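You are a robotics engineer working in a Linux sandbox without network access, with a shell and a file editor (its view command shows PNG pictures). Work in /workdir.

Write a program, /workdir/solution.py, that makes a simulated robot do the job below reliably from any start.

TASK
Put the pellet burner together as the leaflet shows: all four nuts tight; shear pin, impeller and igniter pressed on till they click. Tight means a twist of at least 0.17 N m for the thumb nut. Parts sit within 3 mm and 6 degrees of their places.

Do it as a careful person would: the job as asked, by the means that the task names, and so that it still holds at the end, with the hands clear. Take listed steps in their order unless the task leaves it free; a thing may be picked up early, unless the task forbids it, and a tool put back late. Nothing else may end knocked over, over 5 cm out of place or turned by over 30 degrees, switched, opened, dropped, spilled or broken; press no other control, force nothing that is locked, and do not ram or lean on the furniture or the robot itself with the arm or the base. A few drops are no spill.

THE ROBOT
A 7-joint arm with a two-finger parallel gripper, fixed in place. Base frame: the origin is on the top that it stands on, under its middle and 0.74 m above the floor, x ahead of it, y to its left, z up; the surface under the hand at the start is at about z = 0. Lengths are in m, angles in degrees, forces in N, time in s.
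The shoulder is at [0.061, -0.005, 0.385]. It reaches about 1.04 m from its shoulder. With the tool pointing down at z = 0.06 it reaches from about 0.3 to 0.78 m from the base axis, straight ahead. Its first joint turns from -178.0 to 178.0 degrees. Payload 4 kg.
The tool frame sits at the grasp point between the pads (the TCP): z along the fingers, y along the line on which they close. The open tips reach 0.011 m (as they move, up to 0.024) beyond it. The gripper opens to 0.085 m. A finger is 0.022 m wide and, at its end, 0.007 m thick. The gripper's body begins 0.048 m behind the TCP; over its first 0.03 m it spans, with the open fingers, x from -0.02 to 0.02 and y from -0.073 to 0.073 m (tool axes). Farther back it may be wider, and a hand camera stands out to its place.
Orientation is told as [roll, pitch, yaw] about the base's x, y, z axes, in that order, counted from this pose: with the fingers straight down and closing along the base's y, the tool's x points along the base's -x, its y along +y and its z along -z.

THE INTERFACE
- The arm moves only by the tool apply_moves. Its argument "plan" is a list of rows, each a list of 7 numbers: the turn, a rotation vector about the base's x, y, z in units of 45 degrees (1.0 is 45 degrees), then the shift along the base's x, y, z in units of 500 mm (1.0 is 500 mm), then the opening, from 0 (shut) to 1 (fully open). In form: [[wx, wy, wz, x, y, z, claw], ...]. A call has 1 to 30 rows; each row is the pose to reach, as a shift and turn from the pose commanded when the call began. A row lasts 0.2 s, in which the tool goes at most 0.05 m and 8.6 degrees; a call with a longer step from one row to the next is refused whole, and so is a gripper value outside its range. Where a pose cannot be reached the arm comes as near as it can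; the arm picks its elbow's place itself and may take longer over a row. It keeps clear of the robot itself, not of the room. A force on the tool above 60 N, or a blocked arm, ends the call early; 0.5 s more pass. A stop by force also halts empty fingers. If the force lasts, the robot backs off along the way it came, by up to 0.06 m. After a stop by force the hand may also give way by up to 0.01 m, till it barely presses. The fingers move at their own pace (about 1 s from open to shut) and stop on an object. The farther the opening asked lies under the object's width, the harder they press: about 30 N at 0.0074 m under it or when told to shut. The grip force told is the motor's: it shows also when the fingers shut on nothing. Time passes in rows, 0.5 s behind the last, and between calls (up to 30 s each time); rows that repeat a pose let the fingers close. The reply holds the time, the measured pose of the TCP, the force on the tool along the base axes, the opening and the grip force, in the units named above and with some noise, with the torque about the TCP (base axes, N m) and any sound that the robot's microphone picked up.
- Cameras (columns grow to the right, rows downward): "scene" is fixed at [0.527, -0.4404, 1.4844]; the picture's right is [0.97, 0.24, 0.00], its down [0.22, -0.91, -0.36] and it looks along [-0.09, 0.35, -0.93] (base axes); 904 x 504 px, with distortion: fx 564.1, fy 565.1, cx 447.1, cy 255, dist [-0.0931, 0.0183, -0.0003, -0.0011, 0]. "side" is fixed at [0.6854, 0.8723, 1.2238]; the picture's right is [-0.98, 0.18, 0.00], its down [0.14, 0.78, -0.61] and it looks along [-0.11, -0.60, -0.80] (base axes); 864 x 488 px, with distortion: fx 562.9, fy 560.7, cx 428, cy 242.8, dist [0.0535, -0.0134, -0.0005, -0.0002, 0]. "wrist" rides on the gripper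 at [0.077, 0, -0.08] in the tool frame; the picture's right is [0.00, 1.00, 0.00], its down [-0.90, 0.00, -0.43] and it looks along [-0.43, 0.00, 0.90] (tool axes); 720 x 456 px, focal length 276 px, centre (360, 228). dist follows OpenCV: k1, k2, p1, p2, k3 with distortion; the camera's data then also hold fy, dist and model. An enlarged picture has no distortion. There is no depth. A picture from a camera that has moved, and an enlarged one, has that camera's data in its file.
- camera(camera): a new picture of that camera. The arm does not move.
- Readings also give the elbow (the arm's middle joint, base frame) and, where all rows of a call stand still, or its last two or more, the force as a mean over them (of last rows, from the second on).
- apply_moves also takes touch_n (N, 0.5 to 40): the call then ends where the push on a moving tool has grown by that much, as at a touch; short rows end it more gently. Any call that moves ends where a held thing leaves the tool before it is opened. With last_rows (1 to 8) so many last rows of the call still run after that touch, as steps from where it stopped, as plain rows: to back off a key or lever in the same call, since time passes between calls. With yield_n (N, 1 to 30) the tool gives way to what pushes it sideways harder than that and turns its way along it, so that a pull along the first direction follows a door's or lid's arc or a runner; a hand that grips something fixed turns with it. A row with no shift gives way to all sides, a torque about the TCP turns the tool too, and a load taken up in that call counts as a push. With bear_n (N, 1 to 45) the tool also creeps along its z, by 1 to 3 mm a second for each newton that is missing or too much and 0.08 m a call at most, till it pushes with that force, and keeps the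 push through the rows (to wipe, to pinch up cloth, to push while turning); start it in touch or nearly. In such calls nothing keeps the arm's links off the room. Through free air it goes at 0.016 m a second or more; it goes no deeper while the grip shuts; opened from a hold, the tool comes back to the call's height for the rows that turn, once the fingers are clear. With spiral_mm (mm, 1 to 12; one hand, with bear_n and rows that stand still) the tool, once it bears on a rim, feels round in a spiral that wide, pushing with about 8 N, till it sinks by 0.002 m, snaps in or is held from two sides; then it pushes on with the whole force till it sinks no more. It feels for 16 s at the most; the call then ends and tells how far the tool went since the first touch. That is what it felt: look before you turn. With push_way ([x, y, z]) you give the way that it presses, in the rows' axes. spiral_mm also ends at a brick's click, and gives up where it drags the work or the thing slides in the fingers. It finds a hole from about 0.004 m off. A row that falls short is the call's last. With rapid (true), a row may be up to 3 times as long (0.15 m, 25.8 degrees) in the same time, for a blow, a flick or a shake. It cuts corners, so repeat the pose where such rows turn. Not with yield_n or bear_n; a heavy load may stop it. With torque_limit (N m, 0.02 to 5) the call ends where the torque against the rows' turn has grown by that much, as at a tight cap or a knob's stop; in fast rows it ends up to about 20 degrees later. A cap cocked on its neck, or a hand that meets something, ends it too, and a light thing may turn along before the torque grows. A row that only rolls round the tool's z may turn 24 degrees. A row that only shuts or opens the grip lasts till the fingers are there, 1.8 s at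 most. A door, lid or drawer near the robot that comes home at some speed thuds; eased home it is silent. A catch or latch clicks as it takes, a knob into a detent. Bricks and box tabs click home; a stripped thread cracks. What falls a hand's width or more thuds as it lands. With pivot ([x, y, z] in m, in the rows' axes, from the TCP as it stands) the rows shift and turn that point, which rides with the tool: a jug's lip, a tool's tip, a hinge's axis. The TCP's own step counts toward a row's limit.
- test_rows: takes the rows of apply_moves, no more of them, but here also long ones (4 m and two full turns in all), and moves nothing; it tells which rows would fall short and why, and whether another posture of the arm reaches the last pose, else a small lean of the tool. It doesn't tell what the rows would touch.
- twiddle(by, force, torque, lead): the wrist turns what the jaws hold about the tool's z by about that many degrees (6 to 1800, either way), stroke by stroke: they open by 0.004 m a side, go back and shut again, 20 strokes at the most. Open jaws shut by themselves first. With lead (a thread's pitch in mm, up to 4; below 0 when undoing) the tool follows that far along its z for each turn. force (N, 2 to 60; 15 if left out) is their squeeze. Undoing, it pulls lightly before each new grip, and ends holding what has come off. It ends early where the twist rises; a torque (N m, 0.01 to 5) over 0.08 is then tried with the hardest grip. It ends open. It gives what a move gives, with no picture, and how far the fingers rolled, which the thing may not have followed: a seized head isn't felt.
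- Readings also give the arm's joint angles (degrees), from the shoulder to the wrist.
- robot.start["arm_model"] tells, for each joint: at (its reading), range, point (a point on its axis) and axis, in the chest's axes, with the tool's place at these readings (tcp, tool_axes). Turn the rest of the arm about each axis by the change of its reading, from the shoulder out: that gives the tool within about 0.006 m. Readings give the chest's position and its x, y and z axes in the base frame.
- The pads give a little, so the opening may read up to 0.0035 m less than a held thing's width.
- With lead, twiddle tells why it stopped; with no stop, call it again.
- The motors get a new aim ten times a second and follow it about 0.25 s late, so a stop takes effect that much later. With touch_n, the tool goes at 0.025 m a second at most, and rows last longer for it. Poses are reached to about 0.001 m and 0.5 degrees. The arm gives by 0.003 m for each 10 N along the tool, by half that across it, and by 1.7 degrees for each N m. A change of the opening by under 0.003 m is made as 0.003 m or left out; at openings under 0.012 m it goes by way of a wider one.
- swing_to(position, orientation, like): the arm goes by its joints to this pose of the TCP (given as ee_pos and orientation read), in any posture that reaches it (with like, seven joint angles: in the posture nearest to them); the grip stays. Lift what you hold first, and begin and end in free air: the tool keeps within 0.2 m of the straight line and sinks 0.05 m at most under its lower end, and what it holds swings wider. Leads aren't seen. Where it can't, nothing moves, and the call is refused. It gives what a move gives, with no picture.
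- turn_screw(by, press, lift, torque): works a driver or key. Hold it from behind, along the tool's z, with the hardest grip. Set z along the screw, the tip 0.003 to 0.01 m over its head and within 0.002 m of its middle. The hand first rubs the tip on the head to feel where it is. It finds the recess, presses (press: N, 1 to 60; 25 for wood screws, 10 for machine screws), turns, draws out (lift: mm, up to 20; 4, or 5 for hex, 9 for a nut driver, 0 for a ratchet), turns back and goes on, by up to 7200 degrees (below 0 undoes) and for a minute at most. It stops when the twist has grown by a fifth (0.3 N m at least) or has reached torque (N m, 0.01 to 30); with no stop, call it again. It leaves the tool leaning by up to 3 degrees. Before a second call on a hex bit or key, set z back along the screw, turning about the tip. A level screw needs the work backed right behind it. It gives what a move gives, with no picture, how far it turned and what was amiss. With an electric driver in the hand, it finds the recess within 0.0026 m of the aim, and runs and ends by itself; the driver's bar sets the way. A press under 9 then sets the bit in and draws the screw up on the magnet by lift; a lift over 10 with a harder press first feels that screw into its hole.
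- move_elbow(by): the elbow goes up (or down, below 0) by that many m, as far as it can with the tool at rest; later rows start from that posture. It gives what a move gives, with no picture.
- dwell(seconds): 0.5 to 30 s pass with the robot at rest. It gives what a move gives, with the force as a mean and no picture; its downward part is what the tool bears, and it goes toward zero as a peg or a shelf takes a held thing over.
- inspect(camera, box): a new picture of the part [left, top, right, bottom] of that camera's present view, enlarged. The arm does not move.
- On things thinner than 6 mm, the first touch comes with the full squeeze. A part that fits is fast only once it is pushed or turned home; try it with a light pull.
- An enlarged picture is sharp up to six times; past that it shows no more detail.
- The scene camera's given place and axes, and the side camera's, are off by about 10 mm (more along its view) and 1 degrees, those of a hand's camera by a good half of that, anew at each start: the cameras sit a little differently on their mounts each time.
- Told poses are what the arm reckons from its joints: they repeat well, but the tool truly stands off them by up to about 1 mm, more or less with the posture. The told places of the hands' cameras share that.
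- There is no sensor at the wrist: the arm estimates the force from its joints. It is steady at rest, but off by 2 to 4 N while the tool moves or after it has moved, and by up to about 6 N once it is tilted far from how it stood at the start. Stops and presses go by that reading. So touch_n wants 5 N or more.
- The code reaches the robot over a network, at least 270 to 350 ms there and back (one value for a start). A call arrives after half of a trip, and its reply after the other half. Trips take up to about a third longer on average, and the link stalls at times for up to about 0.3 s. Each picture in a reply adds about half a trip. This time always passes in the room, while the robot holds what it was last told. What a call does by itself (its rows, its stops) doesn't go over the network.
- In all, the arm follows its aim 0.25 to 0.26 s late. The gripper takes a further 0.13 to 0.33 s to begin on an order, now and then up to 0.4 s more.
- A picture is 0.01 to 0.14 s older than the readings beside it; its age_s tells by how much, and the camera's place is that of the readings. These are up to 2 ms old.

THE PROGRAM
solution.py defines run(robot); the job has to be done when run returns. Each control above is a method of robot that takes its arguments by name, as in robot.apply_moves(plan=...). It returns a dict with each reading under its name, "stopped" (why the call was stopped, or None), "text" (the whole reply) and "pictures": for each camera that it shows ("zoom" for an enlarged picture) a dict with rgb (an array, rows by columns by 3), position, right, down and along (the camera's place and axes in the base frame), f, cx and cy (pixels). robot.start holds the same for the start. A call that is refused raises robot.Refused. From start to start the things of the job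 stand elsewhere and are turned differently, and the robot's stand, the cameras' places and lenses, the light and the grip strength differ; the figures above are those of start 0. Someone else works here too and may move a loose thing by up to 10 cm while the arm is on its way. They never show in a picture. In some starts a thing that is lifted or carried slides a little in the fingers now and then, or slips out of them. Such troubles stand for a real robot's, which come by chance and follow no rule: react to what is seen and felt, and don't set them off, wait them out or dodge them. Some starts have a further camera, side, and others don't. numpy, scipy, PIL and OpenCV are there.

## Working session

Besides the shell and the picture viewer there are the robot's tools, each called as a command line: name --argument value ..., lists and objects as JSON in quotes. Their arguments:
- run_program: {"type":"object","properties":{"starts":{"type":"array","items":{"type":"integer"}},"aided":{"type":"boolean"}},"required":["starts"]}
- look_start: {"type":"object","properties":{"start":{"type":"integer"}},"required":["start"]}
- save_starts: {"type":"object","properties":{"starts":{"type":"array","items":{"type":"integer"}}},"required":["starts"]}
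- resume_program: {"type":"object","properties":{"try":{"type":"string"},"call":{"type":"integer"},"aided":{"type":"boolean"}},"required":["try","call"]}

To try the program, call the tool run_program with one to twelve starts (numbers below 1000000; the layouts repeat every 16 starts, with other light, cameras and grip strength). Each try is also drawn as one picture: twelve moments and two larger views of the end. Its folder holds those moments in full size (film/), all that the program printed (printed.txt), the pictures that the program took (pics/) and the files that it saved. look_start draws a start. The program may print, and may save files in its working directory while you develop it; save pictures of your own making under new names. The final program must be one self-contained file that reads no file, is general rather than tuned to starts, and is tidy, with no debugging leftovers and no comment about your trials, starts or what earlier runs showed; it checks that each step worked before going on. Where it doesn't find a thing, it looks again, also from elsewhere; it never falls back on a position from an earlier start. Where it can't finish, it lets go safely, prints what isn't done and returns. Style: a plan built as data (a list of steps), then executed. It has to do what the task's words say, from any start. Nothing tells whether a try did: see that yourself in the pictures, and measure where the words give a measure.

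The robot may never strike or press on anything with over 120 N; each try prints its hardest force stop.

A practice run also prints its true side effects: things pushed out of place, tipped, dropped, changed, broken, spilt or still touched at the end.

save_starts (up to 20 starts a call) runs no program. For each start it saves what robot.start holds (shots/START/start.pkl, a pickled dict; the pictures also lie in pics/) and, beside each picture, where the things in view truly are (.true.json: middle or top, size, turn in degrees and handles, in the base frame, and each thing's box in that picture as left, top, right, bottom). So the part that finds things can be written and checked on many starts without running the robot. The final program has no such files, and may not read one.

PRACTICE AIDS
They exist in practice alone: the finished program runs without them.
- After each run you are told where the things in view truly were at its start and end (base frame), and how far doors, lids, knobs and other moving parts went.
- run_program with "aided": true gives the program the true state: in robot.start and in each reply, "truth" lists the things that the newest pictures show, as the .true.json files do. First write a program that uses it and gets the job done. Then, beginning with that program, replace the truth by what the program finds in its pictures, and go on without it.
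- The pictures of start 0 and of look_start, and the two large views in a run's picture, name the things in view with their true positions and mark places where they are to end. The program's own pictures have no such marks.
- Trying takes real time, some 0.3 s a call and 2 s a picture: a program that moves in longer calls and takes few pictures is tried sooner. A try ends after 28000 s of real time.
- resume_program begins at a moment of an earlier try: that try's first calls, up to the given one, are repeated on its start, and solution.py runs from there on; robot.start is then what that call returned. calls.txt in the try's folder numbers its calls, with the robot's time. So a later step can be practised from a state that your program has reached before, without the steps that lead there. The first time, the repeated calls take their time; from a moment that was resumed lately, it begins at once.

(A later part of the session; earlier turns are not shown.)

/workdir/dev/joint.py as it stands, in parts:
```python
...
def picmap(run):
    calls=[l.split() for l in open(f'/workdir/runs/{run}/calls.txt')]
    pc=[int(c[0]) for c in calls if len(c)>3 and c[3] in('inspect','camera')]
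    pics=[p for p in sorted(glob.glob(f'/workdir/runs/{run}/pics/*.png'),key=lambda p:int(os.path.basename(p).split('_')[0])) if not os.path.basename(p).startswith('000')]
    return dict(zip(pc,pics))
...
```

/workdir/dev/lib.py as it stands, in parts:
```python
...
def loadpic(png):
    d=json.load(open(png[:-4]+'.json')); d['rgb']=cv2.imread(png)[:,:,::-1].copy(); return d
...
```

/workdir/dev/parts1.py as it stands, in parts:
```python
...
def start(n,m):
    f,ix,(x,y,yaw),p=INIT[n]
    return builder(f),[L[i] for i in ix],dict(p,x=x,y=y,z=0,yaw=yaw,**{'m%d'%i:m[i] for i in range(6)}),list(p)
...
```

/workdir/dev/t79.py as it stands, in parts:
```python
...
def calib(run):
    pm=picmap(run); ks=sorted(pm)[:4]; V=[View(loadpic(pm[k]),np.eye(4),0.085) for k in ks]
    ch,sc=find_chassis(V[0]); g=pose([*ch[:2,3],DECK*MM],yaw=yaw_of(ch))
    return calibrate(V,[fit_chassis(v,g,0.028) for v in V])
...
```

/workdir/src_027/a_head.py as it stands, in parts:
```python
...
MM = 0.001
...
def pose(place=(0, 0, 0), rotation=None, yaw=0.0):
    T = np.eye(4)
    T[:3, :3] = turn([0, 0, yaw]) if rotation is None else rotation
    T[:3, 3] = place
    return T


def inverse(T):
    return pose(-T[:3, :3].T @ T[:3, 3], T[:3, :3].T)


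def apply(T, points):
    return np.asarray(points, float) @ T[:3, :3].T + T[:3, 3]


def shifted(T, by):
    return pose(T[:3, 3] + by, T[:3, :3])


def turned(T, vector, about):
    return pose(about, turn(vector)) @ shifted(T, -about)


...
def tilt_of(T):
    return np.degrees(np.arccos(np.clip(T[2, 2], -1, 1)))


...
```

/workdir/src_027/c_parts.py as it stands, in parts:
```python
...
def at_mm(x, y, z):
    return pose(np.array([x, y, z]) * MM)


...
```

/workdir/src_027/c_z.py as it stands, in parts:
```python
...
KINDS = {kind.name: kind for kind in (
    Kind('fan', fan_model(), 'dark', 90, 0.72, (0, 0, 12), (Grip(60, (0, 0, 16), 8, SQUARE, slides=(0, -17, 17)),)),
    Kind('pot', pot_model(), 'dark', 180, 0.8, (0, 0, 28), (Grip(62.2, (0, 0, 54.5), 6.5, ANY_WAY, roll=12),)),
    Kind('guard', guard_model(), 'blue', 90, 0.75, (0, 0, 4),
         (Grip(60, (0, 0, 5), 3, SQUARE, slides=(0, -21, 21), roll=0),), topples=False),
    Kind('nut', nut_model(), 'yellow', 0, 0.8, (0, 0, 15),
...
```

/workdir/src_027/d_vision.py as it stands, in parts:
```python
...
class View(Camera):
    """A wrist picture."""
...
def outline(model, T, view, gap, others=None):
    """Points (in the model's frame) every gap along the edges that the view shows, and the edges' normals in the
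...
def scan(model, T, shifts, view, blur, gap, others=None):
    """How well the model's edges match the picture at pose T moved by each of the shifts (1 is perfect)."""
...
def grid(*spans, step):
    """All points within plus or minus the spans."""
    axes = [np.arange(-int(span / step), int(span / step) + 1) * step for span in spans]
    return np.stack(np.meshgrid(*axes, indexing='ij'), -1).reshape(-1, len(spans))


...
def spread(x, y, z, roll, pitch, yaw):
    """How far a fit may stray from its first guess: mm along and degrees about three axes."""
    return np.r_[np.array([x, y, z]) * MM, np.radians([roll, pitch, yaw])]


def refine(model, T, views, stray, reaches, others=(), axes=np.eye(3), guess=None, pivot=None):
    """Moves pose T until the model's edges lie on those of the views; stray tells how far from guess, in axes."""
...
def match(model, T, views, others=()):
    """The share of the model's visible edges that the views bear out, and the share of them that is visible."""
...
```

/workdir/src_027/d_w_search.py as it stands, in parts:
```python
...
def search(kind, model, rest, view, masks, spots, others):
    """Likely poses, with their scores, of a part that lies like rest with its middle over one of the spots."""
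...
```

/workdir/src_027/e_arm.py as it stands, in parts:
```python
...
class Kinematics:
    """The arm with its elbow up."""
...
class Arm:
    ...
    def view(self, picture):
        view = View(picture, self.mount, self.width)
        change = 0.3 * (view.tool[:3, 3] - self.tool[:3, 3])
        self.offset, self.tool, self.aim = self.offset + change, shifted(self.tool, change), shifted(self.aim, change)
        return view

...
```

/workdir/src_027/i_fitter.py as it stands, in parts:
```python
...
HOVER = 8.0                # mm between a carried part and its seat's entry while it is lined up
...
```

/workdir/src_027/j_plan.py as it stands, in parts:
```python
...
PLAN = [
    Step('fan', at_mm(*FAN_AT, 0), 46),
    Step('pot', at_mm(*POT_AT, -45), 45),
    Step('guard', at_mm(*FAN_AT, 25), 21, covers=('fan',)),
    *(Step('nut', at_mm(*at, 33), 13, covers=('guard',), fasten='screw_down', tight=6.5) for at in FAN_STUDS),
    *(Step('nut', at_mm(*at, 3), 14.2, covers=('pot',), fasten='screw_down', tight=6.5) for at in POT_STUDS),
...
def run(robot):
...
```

View /tmp/m.png

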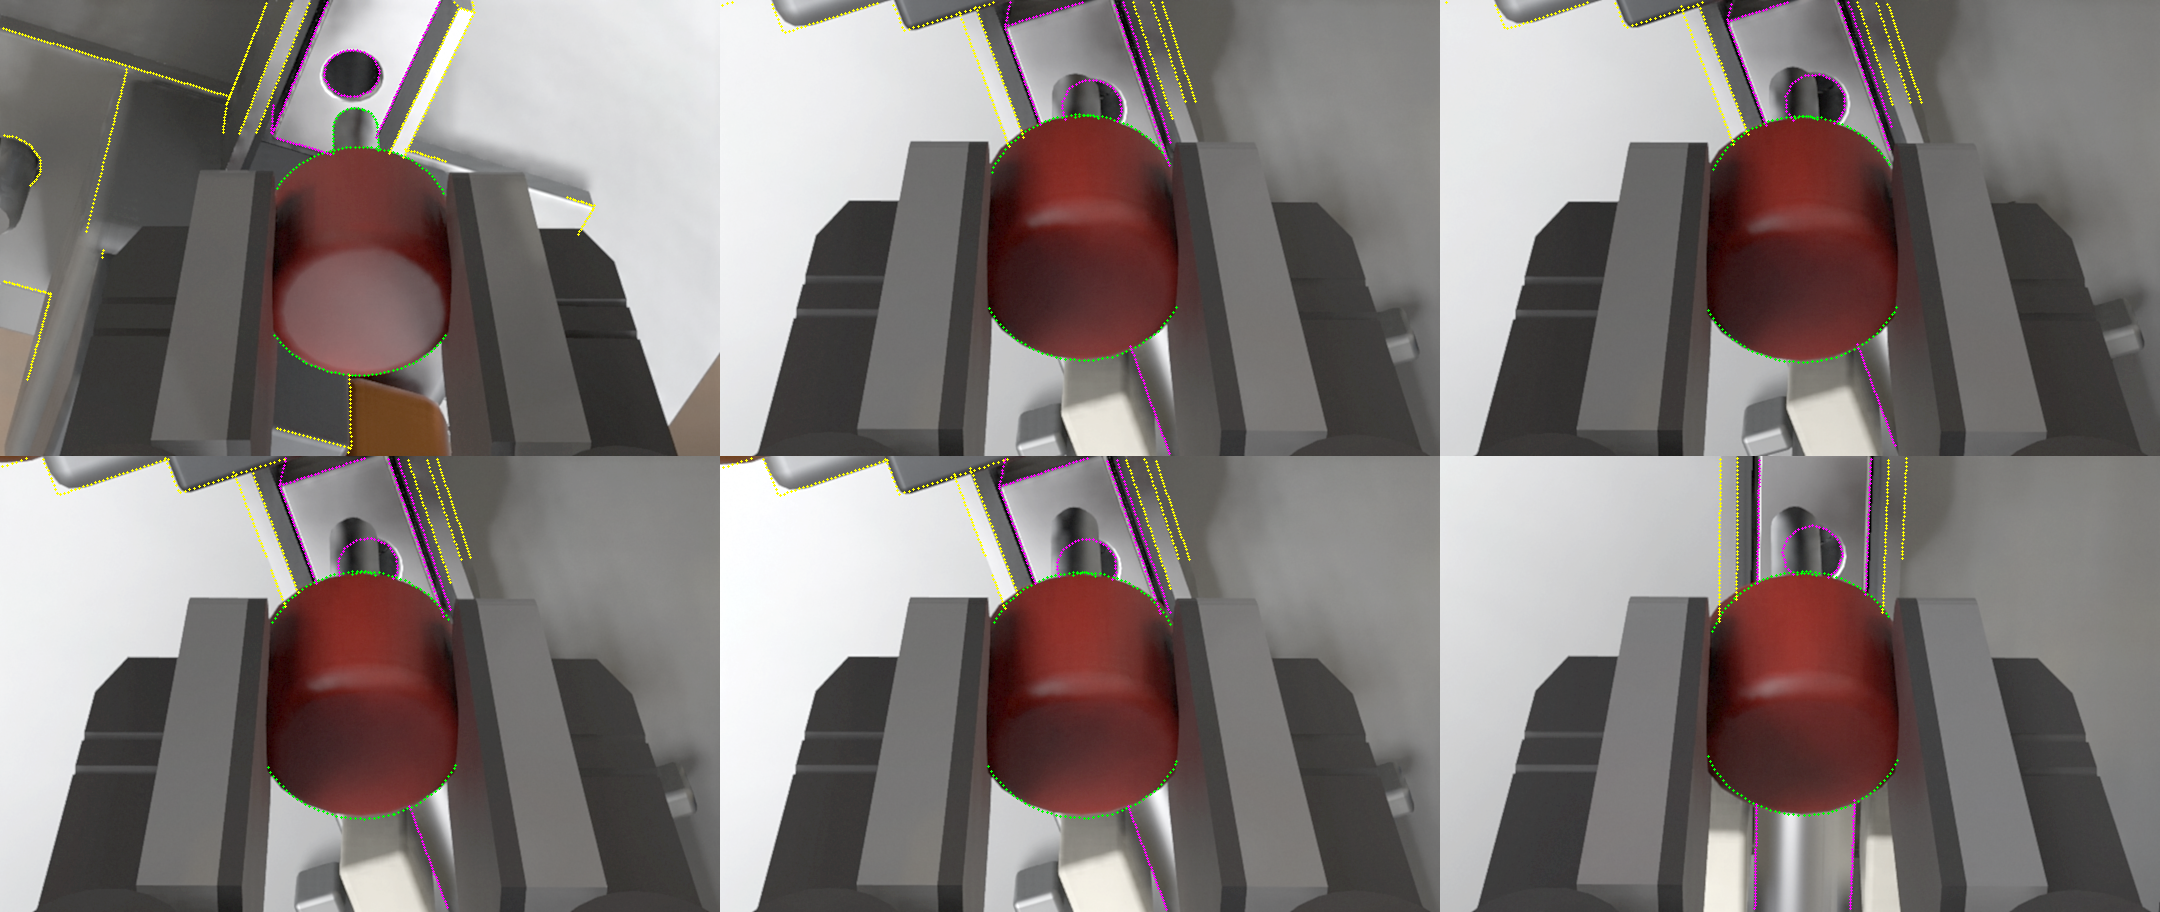

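```bash
cd /workdir/dev; cat > gset.py <<'E'
from t79 import *
def cases(run):
    k=int(run.split('start')[1]); pm=picmap(run); calls={int(c[0]):c[3] for c in (l.split() for l in open(f'/workdir/runs/{run}/calls.txt'))}
    ch,mount=calib(run); st=pickle.load(open(f'/workdir/shots/{k%16}/start.pkl','rb')); kin=Kinematics(st); out=[]
    seats=[]
    for step in PLAN:
        host=[s for s,p in zip(seats,PLAN) if p.part==step.host]; seats.append((host[0] if host else ch)@step.seat)
    first=0
    for n in sorted(pm):
        if calls[n]=='inspect' and calls.get(n+1)=='camera' and n>40:
            pic=loadpic(pm[n]); v=View(pic,mount,0.03); best=None
            for j,(step,seat) in enumerate(zip(PLAN,seats)):
                K=KINDS[step.part]
                if j<first-4 or j>first+5: continue
                others=[(KINDS[p.part].model,s) for p,s in zip(PLAN[:j],seats) ]
                for alike in K.alike[:1] if K.period<=30 else K.alike:
                    T=seat@at_mm(0,0,step.entry+HOVER)@alike; q=apply(inverse(v.tool)@T,K.model.wire)/MM
                    q=q[(abs(q[:,0])<11)&(q[:,2]<24)&(q[:,2]>-15)]
                    if len(q)<5 or abs(q[:,1].max()+q[:,1].min())>6: continue
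                    w=round(np.ptp(q[:,1]))*MM; v=View(pic,mount,min(w,.085)); axes=v.tool[:3,:3]; pads=apply(inverse(T),v.tool[:3,3]+0.015*axes[:,2])
                    if K.period==30:
                        T=max((T@pose(yaw=a) for a in range(0,30,5)),key=lambda T:match(K.model,T,[v],others)[0])
                    T=refine(K.model,T,[v],spread(1,0.5,0.4,0.7,1.2,1),(2.5,1.8,1.2,.8,.6,.6),others,axes,pivot=pads)
                    sc=match(K.model,T,[v],others)[0]/K.usual
                    if best is None or sc>best['score']: best=dict(run=run,n=n,j=j,score=sc,T=T,w=min(w,.085),mount=mount,pic=pm[n],seats=seats)
            if best and best['score']>.75: out.append(best); first=best['j']
    return out
if __name__=='__main__':
    from multiprocessing import Pool
    A=sum(Pool(2).map(cases,[os.path.basename(d) for d in sorted(glob.glob('/workdir/runs/02[57]_start*'))]),[])
    pickle.dump(A,open('gset.pkl','wb'))
    import collections; print(collections.Counter(PLAN[c['j']].part for c in A))
    print([(c['run'][-2:],c['n'],round(c['score'],2)) for c in A if PLAN[c['j']].part=='pin'])
E
time python gset.py; sed -n 100,150p ../src/c_parts.py
```

```text
Counter({'nut': 117, 'bearing': 59, 'pin': 52, 'spreader': 36, 'guard': 30, 'igniter': 26, 'fan': 24, 'impeller': 24, 'pot': 23, 'cover': 22, 'funnel': 22, 'motor': 21, 'auger': 10})
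[('70', 788, np.float64(1.09)), ('71', 781, np.float64(0.96)), ('72', 848, np.float64(1.07)), ('73', 1219, np.float64(0.96)), ('73', 1228, np.float64(1.04)), ('73', 1235, np.float64(1.07)), ('73', 1241, np.float64(1.06)), ('73', 1254, np.float64(1.07)), ('73', 1263, np.float64(1.06)), ('73', 1269, np.float64(1.07)), ('74', 881, np.float64(1.07)), ('75', 875, np.float64(1.03)), ('76', 769, np.float64(1.08)), ('77', 959, np.float64(0.86)), ('78', 838, np.float64(1.04)), ('79', 889, np.float64(1.0)), ('80', 740, np.float64(1.01)), ('81', 821, np.float64(1.09)), ('82', 789, np.float64(1.07)), ('83', 855, np.float64(1.06)), ('84', 884, np.float64(1.09)), ('85', 935, np.float64(1.09)), ('86', 820, np.float64(1.12)), ('87', 969, np.float64(1.06)), ('88', 906, np.float64(1.01)), ('89', 861, np.float64(1.08)), ('90', 800, np.float64(1.06)), ('91', 929, np.float64(1.06)), ('92', 1022, np.float64(1.05)), ('92', 1028, np.float64(0.91)), ('92', 1031, np.float64(1.03)), ('92', 1039, np.float64(1.03)), ('92', 1047, np.float64(0.99)), ('92', 1056, np.float64(1.04)), ('92', 1069, np.float64(1.07)), ('92', 1076, np.float64(1.05)), ('92', 1084, np.float64(1.02)), ('92', 1093, np.float64(0.99)), ('92', 1122, np.float64(1.12)), ('92', 1131, np.float64(1.09)), ('92', 1138, np.float64(1.11)), ('92', 1141, np.float64(1.13)), ('92', 1148, np.float64(1.14)), ('93', 827, np.float64(0.87)), ('93', 833, np.float64(1.03)), ('93', 842, np.float64(0.99)), ('93', 849, np.float64(0.95)), ('93', 855, np.float64(0.87)), ('93', 868, np.float64(0.88)), ('93', 943, np.float64(1.08)), ('93', 955, np.float64(1.06)), ('93', 967, np.float64(1.1))]

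def cover_model():
    return Model([box(-62.1, 62.1, -24.4, 24.4, 36.4, 39.3, 'red', 't'), box(-62.1, 62.1, -24.4, -21.5, 0, 39.2, 'red', 'fs'),
                  box(-62.1, 62.1, 21.5, 24.4, 0, 39.2, 'red', 'fs'), box(-50.1, -18.3, -15.9, 15.9, 39.3, 46.8, show='st'),
                  line(square(13.2, -34.2), 46.8)])


def spreader_model():
    return Model([cylinder(26.2, 0, 8.5, show='fs'), cylinder(31.2, 8.5, 11.6), cylinder(27.4, 31.8, 42.1, colour='steel', n=32),
                  cylinder(27, 42.1, 46, colour='steel', show='', top=8), cylinder(20, 11.6, 31.8, show='')])


def funnel_model():
    return Model([loft(square(10.8), 0, square(12.2), 9, show='f'), loft(square(14.2), 9, square(26), 32, show=''),
                  box(-26.1, 26.1, -26.1, 26.1, 32, 46.1, 'grey', 'ft'), line(square(24), 46.1)])


def block_model():
    return Model([box(-39.9, 39.9, -20.1, 20.1, 0, 56, 'wood')])


def rest_model():
    """The low wooden rest of the auger."""
    return Model([box(-85.5, 85.5, -22.5, 22.5, 0, 6, 'wood', 't'), box(-78.5, -56.5, -22.5, 22.5, 6, 14, 'wood', 't')])


def mug_model():
    return Model([cylinder(38.5, 0, 94, colour='yellow'), line(circle(35), 94)])


def leaflet_model():
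    sheet = box(-210, 210, 0, 299, -2, 0, show='t').moved(pose([0, 0, 6 * MM], turn([60, 0, 0])))
    return Model([sheet, box(-210, 210, 0, 190, 0, 6, show=''), box(-210, 210, 140, 190, 6, 235, show='')])


def base_model():
    """The robot's own foot, plate, column and mast."""
    return Model([cylinder(122, 0, 69), box(-127, 122, -131, 217, 69, 103), cylinder(55, 103, 430, 60, 0, n=12),
                  cylinder(52, 103, 120, -55, 168, n=12), cylinder(38, 120, 900, -55, 168, n=12)])


def room_model():
    """The table that the chassis is screwed to, and the wall behind it."""
    return Model([box(-650, 650, -425, 450, -300, 0), box(-1200, 1200, 450, 900, 0, 1500)])


def at_mm(x, y, z):
    return pose(np.array([x, y, z]) * MM)


IN_STAND = {'igniter': at_mm(-20, 0, 8), 'pin': at_mm(20, 0, 38)}
real	2m21.072s
user	4m12.344s
sys	0m18.203s
```

```bash
cd /workdir/dev; python t93.py 92 1022 1028 1031 1047 1069 1131 1039 1056 1076 1084 1093 1122 1138 1141 1148
```

```text
1022 tool tilt [  2.8  -0.3 180. ] pin-seat [-0.3  1.2 25.9] pin tilt [-0.1 -0.2] mouth [-0.7  0.5  0. ] motor [-0.   0.2 -0.1] in hand [ 0.7  0.1 46.1] m [0.86 0.83 0.78]
1028 tool tilt [-14.9   0.1 179.4] pin-seat [ 0.9 -0.8 26.3] pin tilt [-7.5  0.9] mouth [-0.9  0.5  0. ] motor [0.2 0.1 0.1] in hand [-3.6 -0.8 43.4] m [0.87 0.89 0.84]
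1031 tool tilt [-20.1   3.3 178.6] pin-seat [-0.1  0.7 25.9] pin tilt [-0.1 -0.1] mouth [-0.8  0.4  0. ] motor [0.1 0.1 0.2] in hand [-3.2 -0.8 45.3] m [0.86 0.76 0.84]
1047 tool tilt [-20.2   3.  178.6] pin-seat [-1.7 -0.1 25.6] pin tilt [0.1 0. ] mouth [-1.1  0.6  0. ] motor [0.2 0.2 0.2] in hand [-3.1 -0.8 45.3] m [0.83 0.76 0.84]
1069 tool tilt [-19.6   3.4 178.7] pin-seat [-0.9  0.  25.9] pin tilt [0.1 0.1] mouth [-1.2  0.5  0. ] motor [0.2 0.4 0.1] in hand [-3.2 -0.8 45.7] m [0.88 0.77 0.74]
1131 tool tilt [-77.4   1.1 162.1] pin-seat [ 0.3  1.3 24.9] pin tilt [-0.4 -0.8] mouth [0.8 0.7 0. ] motor [-0.3  0.6 -0.1] in hand [-13.5  -0.2  37.3] m [0.86 0.89 0.79]
1039 tool tilt [-19.4   3.6 178.7] pin-seat [-1.4  0.2 25.5] pin tilt [0.3 0.2] mouth [-1.   0.3  0. ] motor [0.  0.1 0.2] in hand [-3.  -0.9 45.6] m [0.86 0.81 0.81]
1056 tool tilt [-19.6   3.1 178.7] pin-seat [-0.8  0.5 25.8] pin tilt [-0.  -0.1] mouth [-1.1  0.6  0. ] motor [0.  0.2 0.2] in hand [-3.1 -0.9 45.4] m [0.88 0.72 0.82]
1076 tool tilt [-19.7   3.2 178.7] pin-seat [-1.4  0.7 25.8] pin tilt [-0.2 -0.3] mouth [0.6 0.4 0. ] motor [0.2 0.3 0.1] in hand [-2.7 -0.8 44.8] m [0.87 0.49 0.78]
1084 tool tilt [-19.6   2.5 178.7] pin-seat [-1.5  0.4 26.2] pin tilt [ 0.2 -0.2] mouth [-1.3 -1.   0. ] motor [0.1 0.4 0.1] in hand [-2.7 -0.7 45. ] m [0.85 0.57 0.78]
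1093 tool tilt [-18.8   3.4 178.7] pin-seat [-0.5  1.  25.3] pin tilt [-0.  -0.4] mouth [0.1 0.4 0. ] motor [0.2 0.4 0.1] in hand [-3.  -1.  45.9] m [0.81 0.5  0.75]
1122 tool tilt [-77.3   0.4 162.4] pin-seat [-1.   1.  26.1] pin tilt [-0.5 -0.1] mouth [0.9 0.7 0. ] motor [-0.4  0.7 -0.1] in hand [-12.5  -0.4  36.2] m [0.91 0.66 0.82]
1138 tool tilt [-77.8   1.  162. ] pin-seat [ 1.7  0.7 25.7] pin tilt [-0.2  0. ] mouth [ 0.4 -1.3  0. ] motor [-0.2  0.7 -0. ] in hand [-12.2  -0.2  35.8] m [0.89 0.62 0.8 ]
1141 tool tilt [-78.3   2.1 161.3] pin-seat [-10.   -6.3   8.7] pin tilt [9.2 3. ] mouth [ 0.2 -1.3  0. ] motor [-0.2  0.7 -0. ] in hand [-18.8   1.3  54.9] m [0.84 0.55 0.79]
1148 tool tilt [-78.    2.2 161.5] pin-seat [-0.7  0.8 25.2] pin tilt [-0.6 -0. ] mouth [ 0.6 -1.3  0. ] motor [-0.3  0.7 -0. ] in hand [-12.6  -0.7  36.1] m [0.91 0.68 0.83]
```

View /tmp/m.png

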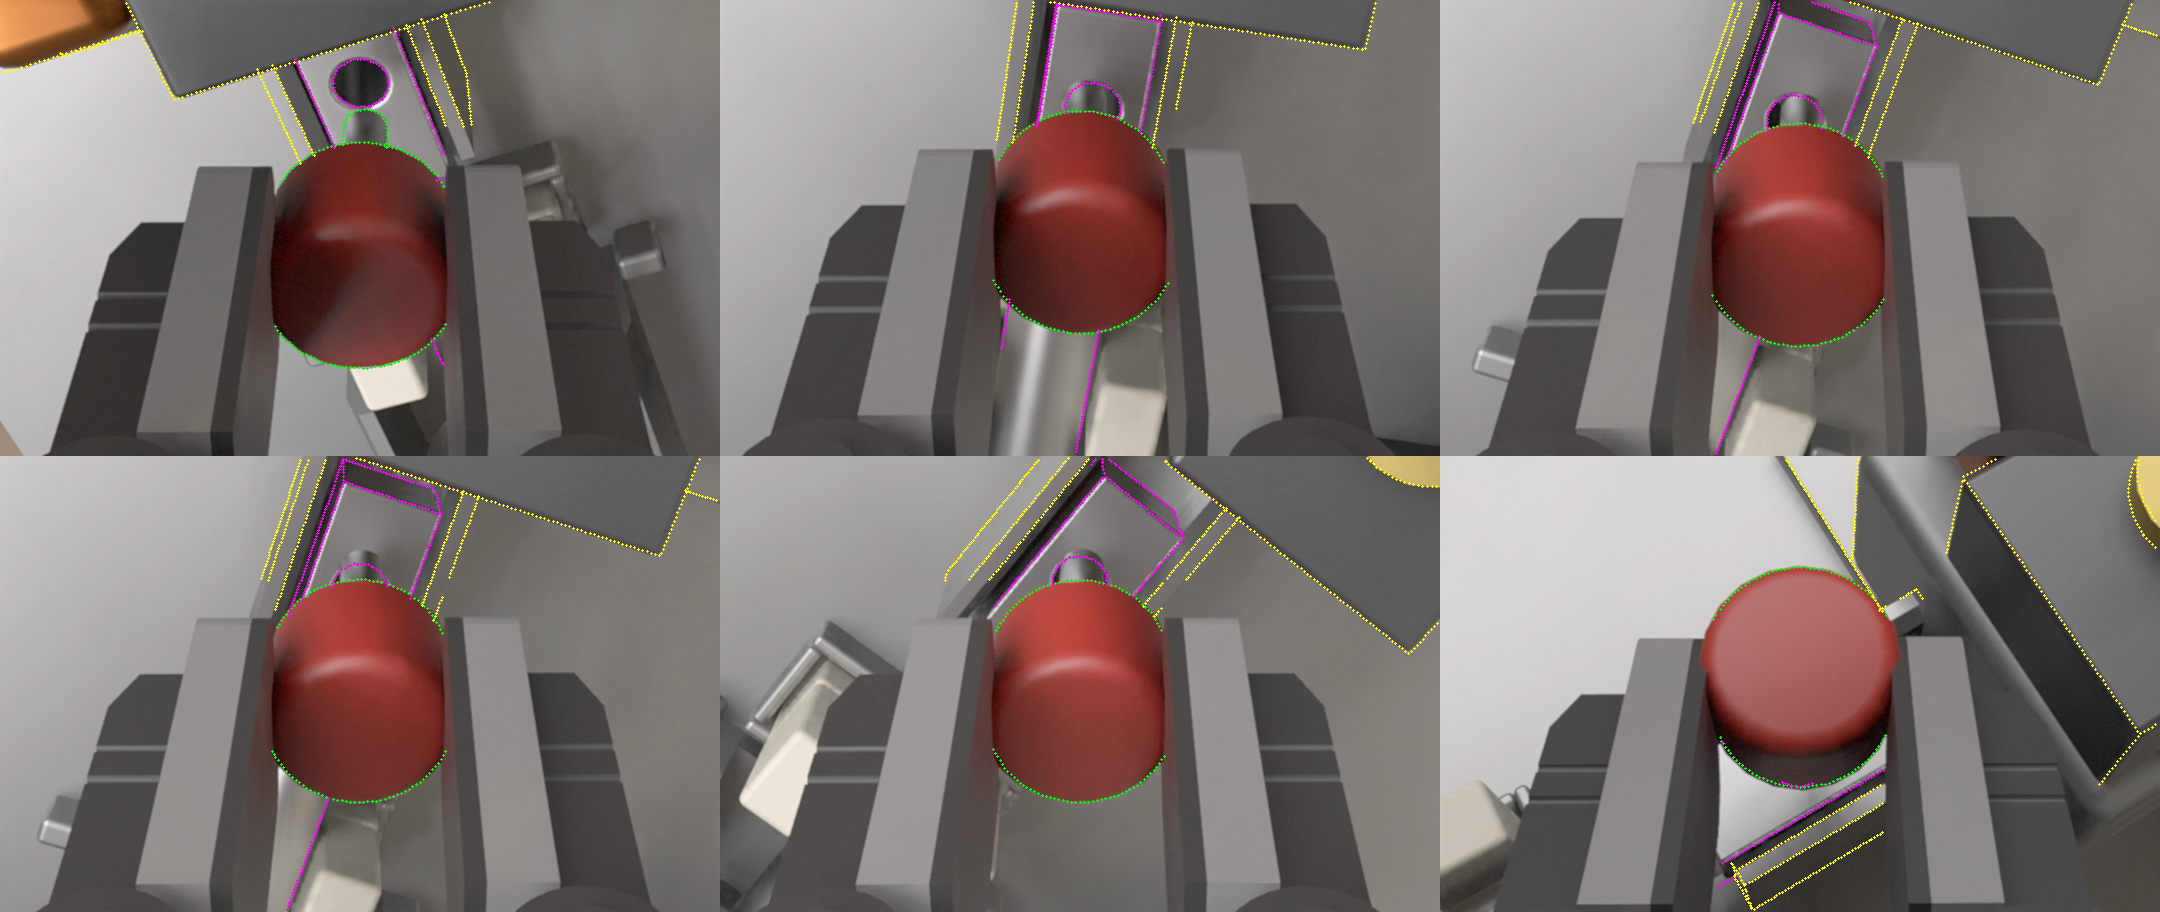

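```bash
cd /workdir/dev; cat > gtest.py <<'E'
from t79 import *
A=pickle.load(open('gset.pkl','rb'))
bad=lambda c:(c['run']=='027_start92' and 1028<=c['n']<=1093) or (c['run']=='027_start93' and 833<=c['n']<=868)
def gauge(K,view,guess,others,mode):
    model,axes=K.model,view.tool[:3,:3]
    pads = apply(inverse(guess), view.tool[:3, 3] + 0.015 * axes[:, 2])
    L=lambda T: len(outline(model,T,view,model.radius/50,())[0])
    L0=max(L(guess),1)
    shifts, slid = grid(0.012, 0, 0.012, step=MM) @ axes.T, guess
    for axis, angles in ((1, (5, 10, 16)), (0, (3, 6, 12, 18)), (2, (3, 6))):
        trials = []
        for angle in (0, *angles, *np.negative(angles)):
            T = turned(slid, angle * axes[:, axis], apply(slid, pads))
            scores = scan(model, T, shifts, view, MM, model.radius / 25, ())
            if mode>=2: scores=(scores-(0,0,.1,0)[mode])*(L(T)/L0)**(1,1,1,.5)[mode]
            scores=scores- 4 * np.linalg.norm(shifts, axis=1)
            trials.append((scores.max() - abs(angle) / 400, shifted(T, shifts[scores.argmax()])))
        slid = max(trials, key=lambda trial: trial[0])[1]
    fits = [refine(model, T, [view], stray, (2.5, 1.8, 1.2, 0.8, 0.6, 0.6), others, axes, pivot=pads)
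            for T, stray in ((guess, spread(1, 0.5, 0.4, 0.7, 1.2, 1)), (slid, spread(4, 1, 4, 2, 6, 2)))]
    return fits,[match(model, T, [view], others)[0] / K.usual for T in fits],[L(T) for T in fits]
def one(i):
    c=A[i]; K=KINDS[PLAN[c['j']].part]; v=View(loadpic(c['pic']),c['mount'],c['w']); others=[(KINDS[p.part].model,s) for p,s in zip(PLAN[:c['j']],c['seats'])]
    rng=np.random.default_rng(i); axes=v.tool[:3,:3]; pad=v.tool[:3,3]+.015*axes[:,2]; out=[]
    for trial in range(8 if K.name in('pin','igniter') else 2):
        slid=trial%2
        r=rng.normal(0,.7,3); d=rng.normal(0,.3,3)
        if slid: r[1]+=rng.uniform(-18,18); d+=rng.uniform(-5,5,3)*[1,0,1]
        g=shifted(turned(c['T'],axes@r,pad),axes@d*MM)
        for mode in (0,2,3):
            fits,sc,L=gauge(K,v,g,others,mode)
            out.append((K.name,i,slid,mode,sc,L,[(np.linalg.norm((T-c['T'])[:2,3])*1e3,tilt_of(inverse(c['T'])@T)) for T in fits]))
    return out
if __name__=='__main__':
    from multiprocessing import Pool
    I=[i for i,c in enumerate(A) if not bad(c) and (PLAN[c['j']].part not in('nut','bearing') or i%3==0)]
    R=sum(Pool(2).map(one,I,chunksize=4),[]); pickle.dump(R,open('gtest.pkl','wb'))
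E
cat > gev.py <<'E'
import pickle,numpy as np
R=pickle.load(open('gtest.pkl','rb'))
rules={'old':lambda s,L:s[1]>s[0]+.08,'ev.35':lambda s,L:(s[1]-.35)*L[1]>(s[0]-.35)*L[0]+.08*max(L),'ev0':lambda s,L:s[1]*L[1]>s[0]*L[0]+.08*max(L),'sqrt':lambda s,L:s[1]*(L[1]/max(L))**.5>s[0]*(L[0]/max(L))**.5+.08}
names=sorted({r[0] for r in R}); print(' '*22,*[f'{n[:7]:>7}' for n in names])
for slid in (0,1):
    print(' '*22,*[f'{sum(r[0]==n and r[2]==slid and r[3]==0 for r in R):7d}' for n in names])
    for mode in (0,2,3):
        for k,f in rules.items():
            row=[sum((lambda e:e[0]>1.2 or e[1]>3.5)(r[6][int(f(r[4],r[5]))]) for r in R if r[0]==n and r[2]==slid and r[3]==mode) for n in names]
            print(f'slid {slid} mode {mode} {k:8}',*[f'{x:7d}' for x in row],sum(row))
E
time python gtest.py; python gev.py
```

```text
                         auger bearing   cover     fan  funnel   guard igniter impelle   motor     nut     pin     pot spreade
                            10      19      22      24      22      30     104      24      21      40     152      23      36
slid 0 mode 0 old            0       1       0       0       0       0       4       0       0       2       7       0       2 16
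slid 0 mode 0 ev.35          0       3       0       0       0       0       4       0       0       1       3       0       3 14
slid 0 mode 0 ev0            0       6       0       0       0       0       4       0       0       1       3       0       3 17
slid 0 mode 0 sqrt           0       3       0       0       0       0       4       0       0       2       2       0       3 14
slid 0 mode 2 old            0       1       0       0       0       0       4       0       0       2       4       0       1 12
slid 0 mode 2 ev.35          0       4       0       0       0       0       4       0       0       1       5       0       1 15
slid 0 mode 2 ev0            0       7       0       0       0       0       4       0       0       1       6       0       1 19
slid 0 mode 2 sqrt           0       4       0       0       0       0       4       0       0       2       5       0       1 16
slid 0 mode 3 old            0       1       0       0       0       0       4       0       0       2       4       0       2 13
slid 0 mode 3 ev.35          0       4       0       0       0       0       4       0       0       1       4       0       2 15
slid 0 mode 3 ev0            0       7       0       0       0       0       4       0       0       1       4       0       2 18
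slid 0 mode 3 sqrt           0       4       0       0       0       0       4       0       0       2       4       0       2 16
                            10      19      22      24      22      30     104      24      21      40     152      23      36
slid 1 mode 0 old            0      15       3       0       5       2      34       0       0       4      90       0      11 164
slid 1 mode 0 ev.35          0      15       3       0       5       2      34       0       0       4      90       0      11 164
slid 1 mode 0 ev0            0      15       3       0       5       2      34       0       0       4      91       0      13 167
slid 1 mode 0 sqrt           0      15       3       0       5       2      34       0       0       4      90       0      11 164
slid 1 mode 2 old            0      15       2       0       6       2      36       0       0       3      77       0      10 151
slid 1 mode 2 ev.35          0      15       2       0       6       2      36       0       0       3      77       0      10 151
slid 1 mode 2 ev0            0      15       2       0       6       2      36       0       0       3      77       0      10 151
slid 1 mode 2 sqrt           0      15       2       0       6       2      36       0       0       3      77       0      10 151
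slid 1 mode 3 old            0      15       2       0       6       2      36       0       0       3      79       0       8 151
slid 1 mode 3 ev.35          0      15       2       0       6       2      36       0       0       3      79       0       8 151
slid 1 mode 3 ev0            0      15       2       0       6       2      36       0       0       3      80       0       9 153
slid 1 mode 3 sqrt           0      15       2       0       6       2      36       0       0       3      79       0       8 151
real	3m18.866s
user	6m29.291s
sys	0m2.177s
```

```bash
cd /workdir/dev; python - <<'E'
s=open('gev.py').read()
i=s.index('rules='); j=s.index('names=')
s=s[:i]+"rules={'old':lambda s,L:s[1]>s[0]+.08,'cap1':lambda s,L:s[1]*min(1,L[1]/max(L[0],1))>s[0]+.08,'cap.5':lambda s,L:s[1]*min(1,L[1]/max(L[0],1))**.5>s[0]+.08,'never':lambda s,L:0}\n"+s[j:]
s+='''
for r in R:
    if r[0] in('pin','igniter','bearing') and r[2]==0 and r[3]==0:
        e=r[6][int(r[4][1]>r[4][0]+.08)]
        if e[0]>1.2 or e[1]>3.5: print(r[0],A[r[1]]['run'],A[r[1]]['n'],np.round(r[4],2),r[5],np.round(r[6],1).ravel())
'''
open('gev.py','w').write(s.replace('R=pickle','A=pickle.load(open("gset.pkl","rb")); R=pickle'))
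E
python gev.py; cd ..; for d in runs/02[024]_start*; do awk -v r=$(basename $d) '/ FIT /{p=$4} / gauge /{print r,p,$0}' $d/log.txt; done | python -c "
import sys,re,numpy as np
for l in sys.stdin:
    m=re.search(r'd\[(.*?)\] r\[(.*?)\] m \[(.*?)\]',l); d,r=(np.array(m[k].split(),float) for k in (1,2))
    if np.linalg.norm(r)>4 or np.linalg.norm(d)>2.5: print(l.split()[0],l.split()[1],l.split()[2],d.round(1),r.round(0),m[3])
" | awk '{printf "%-95s%s", $0, (NR%2?"":"\n")}'
```

```text
                         auger bearing   cover     fan  funnel   guard igniter impelle   motor     nut     pin     pot spreade
                            10      19      22      24      22      30     104      24      21      40     152      23      36
slid 0 mode 0 old            0       1       0       0       0       0       4       0       0       2       7       0       2 16
slid 0 mode 0 cap1           0       1       0       0       0       0       4       0       0       1       2       0       2 10
slid 0 mode 0 cap.5          0       1       0       0       0       0       4       0       0       2       2       0       2 11
slid 0 mode 0 never          0       0       0       0       0       0       1       0       0       0       0       0       0 1
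slid 0 mode 2 old            0       1       0       0       0       0       4       0       0       2       4       0       1 12
slid 0 mode 2 cap1           0       1       0       0       0       0       4       0       0       1       3       0       1 10
slid 0 mode 2 cap.5          0       1       0       0       0       0       4       0       0       2       4       0       1 12
slid 0 mode 2 never          0       0       0       0       0       0       1       0       0       0       0       0       0 1
slid 0 mode 3 old            0       1       0       0       0       0       4       0       0       2       4       0       2 13
slid 0 mode 3 cap1           0       1       0       0       0       0       4       0       0       1       3       0       2 11
slid 0 mode 3 cap.5          0       1       0       0       0       0       4       0       0       2       4       0       2 13
slid 0 mode 3 never          0       0       0       0       0       0       1       0       0       0       0       0       0 1
                            10      19      22      24      22      30     104      24      21      40     152      23      36
slid 1 mode 0 old            0      15       3       0       5       2      34       0       0       4      90       0      11 164
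slid 1 mode 0 cap1           0      15       3       0       5       2      34       0       0       4      91       0      13 167
slid 1 mode 0 cap.5          0      15       3       0       5       2      34       0       0       4      90       0      11 164
slid 1 mode 0 never          8      18      18      20      20      26      94      20      18      38     148      18      32 478
slid 1 mode 2 old            0      15       2       0       6       2      36       0       0       3      77       0      10 151
slid 1 mode 2 cap1           0      15       2       0       6       2      36       0       0       3      77       0      10 151
slid 1 mode 2 cap.5          0      15       2       0       6       2      36       0       0       3      77       0      10 151
slid 1 mode 2 never          8      18      18      20      20      26      94      20      18      38     148      18      32 478
slid 1 mode 3 old            0      15       2       0       6       2      36       0       0       3      79       0       8 151
slid 1 mode 3 cap1           0      15       2       0       6       2      36       0       0       3      80       0       9 153
slid 1 mode 3 cap.5          0      15       2       0       6       2      36       0       0       3      79       0       8 151
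slid 1 mode 3 never          8      18      18      20      20      26      94      20      18      38     148      18      32 478
bearing 025_start73 1010 [0.78 1.  ] [356, 314] [0.1 0.4 2.7 2.6]
pin 025_start77 959 [0.9 1. ] [145, 125] [ 0.4  1.1  4.9 12. ]
pin 025_start77 959 [0.87 0.98] [143, 115] [ 0.2  1.2  5.  13.9]
pin 025_start79 889 [1.01 1.11] [269, 259] [0.3 0.7 2.1 4.2]
pin 025_start79 889 [1.01 1.1 ] [269, 257] [0.2 0.2 2.1 4.2]
pin 027_start92 1022 [1.01 1.12] [146, 124] [ 0.4  1.2  3.7 11.4]
igniter 027_start92 1232 [0.86 1.16] [145, 146] [0.2 0.1 1.4 1.1]
igniter 027_start92 1232 [0.99 1.14] [143, 147] [0.3 0.1 1.4 1. ]
igniter 027_start92 1232 [0.92 1.15] [144, 145] [0.  0.1 1.4 1.1]
igniter 027_start92 1232 [0.97 1.14] [143, 148] [0.2 0.2 1.4 1.1]
pin 027_start93 827 [0.88 1.07] [150, 146] [0.1 0.3 1.3 0.5]
pin 027_start93 827 [0.91 1.06] [147, 147] [0.3 0.7 1.3 0.5]
020_start16 nut [427 [ 0.  -0.1 -0.1] [ 0. -0.  7.] 0.92 0.71                                  020_start16 nut [591 [ 0.2 -1.1  0.5] [ 4.  4. -1.] 0.81 0.74                                  
020_start16 motor [746 [0.4 0.  2.9] [-0.  0.  0.] 0.7 0.9                                     020_start18 funnel [991 [ 0.3 -0.   6.1] [ 0. -0.  0.] 0.76 0.89                               
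020_start21 impeller [881 [ 0.  -0.   3.8] [-0. -1. -0.] 0.83 0.62                             020_start24 auger [891 [-2.2 -0.1 -0.6] [ 0. -9.  0.] 0.57 0.58                                
020_start24 spreader [1048 [ 2.7 -0.  -0.4] [0. 5. 0.] 0.79 0.93                               020_start32 fan [69 [-0.   0.2  3.7] [-1. -0. -0.] 0.72 0.93                                   
020_start32 nut [636 [-0.1 -5.  -0.7] [18. -0. -2.] 0.87 0.82                                  020_start32 auger [894 [ 0.1  0.  -1.5] [2. 4. 0.] 0.37 0.71                                   
020_start33 spreader [902 [ 2.6 -0.3 -0.2] [0. 5. 0.] 0.73 0.97                                020_start34 nut [569 [-0.6 -0.1  0.6] [ 1. -0. -8.] 0.84 0.7                                   
020_start35 guard [102 [ 0.4 -0.   2.5] [0. 2. 0.] 0.88 0.94                                   020_start35 motor [775 [ 1.9 -0.1  5.8] [ 0. -1. -0.] 0.72 0.97                                
020_start36 nut [303 [ 0.1 -0.  -0.1] [-0. -0.  7.] 0.86 0.75                                  020_start36 pin [886 [ 0.9  0.2 -2.3] [-1.  0.  0.] 0.95 0.72                                  
022_start38 bearing [745 [ 2.9 -1.7  5. ] [ 3. -1.  0.] 0.61 0.57                              022_start38 bearing [754 [ 12.7  -0.8 -12.6] [ 2.  6. -1.] 0.5  0.71                           
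022_start38 auger [819 [2.9 1.3 0.8] [-0.  1.  2.] 0.66 0.76                                   022_start39 bearing [854 [-1.8 -2.2  0.8] [ 3. -0.  1.] 0.7  0.52                              
022_start40 nut [400 [-0.3  0.2  0. ] [ 0.  0. -7.] 0.88 0.68                                  022_start40 auger [805 [ 2.5  1.7 -0.7] [-3.  8.  1.] 0.71 0.74                                
022_start41 nut [600 [-6.1  1.2  5.1] [ 1. -3.  0.] 0.42 0.7                                   022_start41 nut [605 [ 4.6 -2.4 -4.2] [6. 1. 1.] 0.5  0.88                                     
022_start41 nut [610 [ 2.4 -4.  -2.1] [13.  4. -6.] 0.86 0.83                                  022_start41 auger [850 [-1.1  0.2 -0.2] [  0. -15.  -0.] 0.57 0.54                             
022_start41 auger [877 [-0.8 -0.2 -0.3] [ 2. -9. -0.] 0.69 0.55                                022_start41 auger [880 [-0.5  0.1 -0.7] [-2. -4.  0.] 0.65 0.55                                
022_start42 nut [529 [ 0.   0.1 -0.1] [ 0. -0.  7.] 0.88 0.71                                  022_start42 auger [944 [-3.4 -1.3  1.7] [-0. -0. -2.] 0.72 0.79                                
022_start42 pin [970 [-3.6  0.1 -0.1] [-0. -9. -0.] 0.95 0.59                                  022_start43 nut [569 [0.3 0.3 0.8] [ 2. -1. -6.] 0.92 0.71                                     
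022_start43 auger [823 [3.  1.3 0.2] [-0.  1.  2.] 0.67 0.76                                   022_start44 nut [578 [ 0.1 -0.6  8.8] [ 2. -0.  0.] 0.84 0.72                                  
022_start45 nut [544 [ 0.1 -0.1 -0. ] [ 2.  0. -7.] 0.95 0.69                                  022_start45 pin [782 [-2.2  1.8 -3.9] [-4. -9.  0.] 0.82 0.64                                  
022_start46 bearing [760 [10.7 -0.2 -2.2] [1. 1. 0.] 0.51 0.81                                 022_start46 auger [827 [2.7 1.5 0.5] [-0.  1.  2.] 0.62 0.78                                   
022_start47 motor [965 [-0.6 -0.1  7.8] [ 0. -3. -0.] 0.76 0.96                                022_start48 fan [65 [-0.6 -0.3 13.8] [-0. -0.  0.] 0.81 0.92                                   
022_start48 pot [92 [-0.9 -0.2  2.7] [ 1. -3. -0.] 0.53 0.76                                   022_start48 pot [103 [-2.5  0.4  0. ] [-1. -1. -3.] 0.85 0.75                                  
022_start48 nut [392 [-0.1 -0.4 -0.3] [-0. -0.  7.] 0.89 0.71                                  022_start48 nut [539 [-0.8 -5.8 -0.4] [17.  1. -1.] 0.87 0.86                                  
022_start48 cover [843 [-0.6  2.3 -1.8] [-3.  0.  1.] 0.85 0.89                                024_start58 auger [790 [ 2.5  0.8 -0.3] [-0.  1.  1.] 0.6  0.81                                
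024_start59 auger [854 [2.9 1.3 0.3] [-0.  1.  2.] 0.68 0.75                                   024_start59 impeller [903 [ 0.8 -0.1  3.9] [1. 1. 3.] 0.83 0.85                                
024_start59 funnel [999 [ 0.4 -0.2  4.9] [0. 0. 0.] 0.74 0.9                                   024_start60 auger [711 [ 2.7  1.2 -0.6] [-0.  2.  2.] 0.63 0.79                                
024_start62 motor [763 [0.1 0.  5.1] [ 0. -3.  0.] 0.71 0.97                                   024_start62 spreader [1044 [ 0.6 -1.2  2.9] [ 2.  1. -0.] 0.53 0.99                            
024_start64 nut [537 [ 0.1 -4.4 -0.7] [15. -0.  0.] 0.74 0.82                                  024_start64 auger [737 [-2.5 -1.   1. ] [-0.  0.  2.] 0.69 0.72                                
024_start65 nut [171 [-0.9 -0.3  0.2] [-1.  0. -8.] 0.86 0.71                                  024_start65 nut [605 [0.3 0.  3.1] [-0. -1. -1.] 0.9  0.72                                     
024_start65 funnel [920 [0.1 0.2 5.5] [-0. -0.  0.] 0.71 0.9                                   024_start66 nut [581 [-0.4 -0.1  0.6] [ 1. -0. -8.] 0.85 0.7                                   
024_start66 impeller [976 [0.1 0.2 0.4] [0. 0. 5.] 0.84 0.72                                   024_start66 funnel [1071 [-0.4  0.   4.9] [-0. -1.  0.] 0.72 0.89                              
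024_start67 auger [742 [3.7 1.3 0.6] [-0.  0.  2.] 0.65 0.71                                   024_start68 nut [127 [ 0.1  0.2 -0.3] [-0.  0. -5.] 0.87 0.79                                  
```

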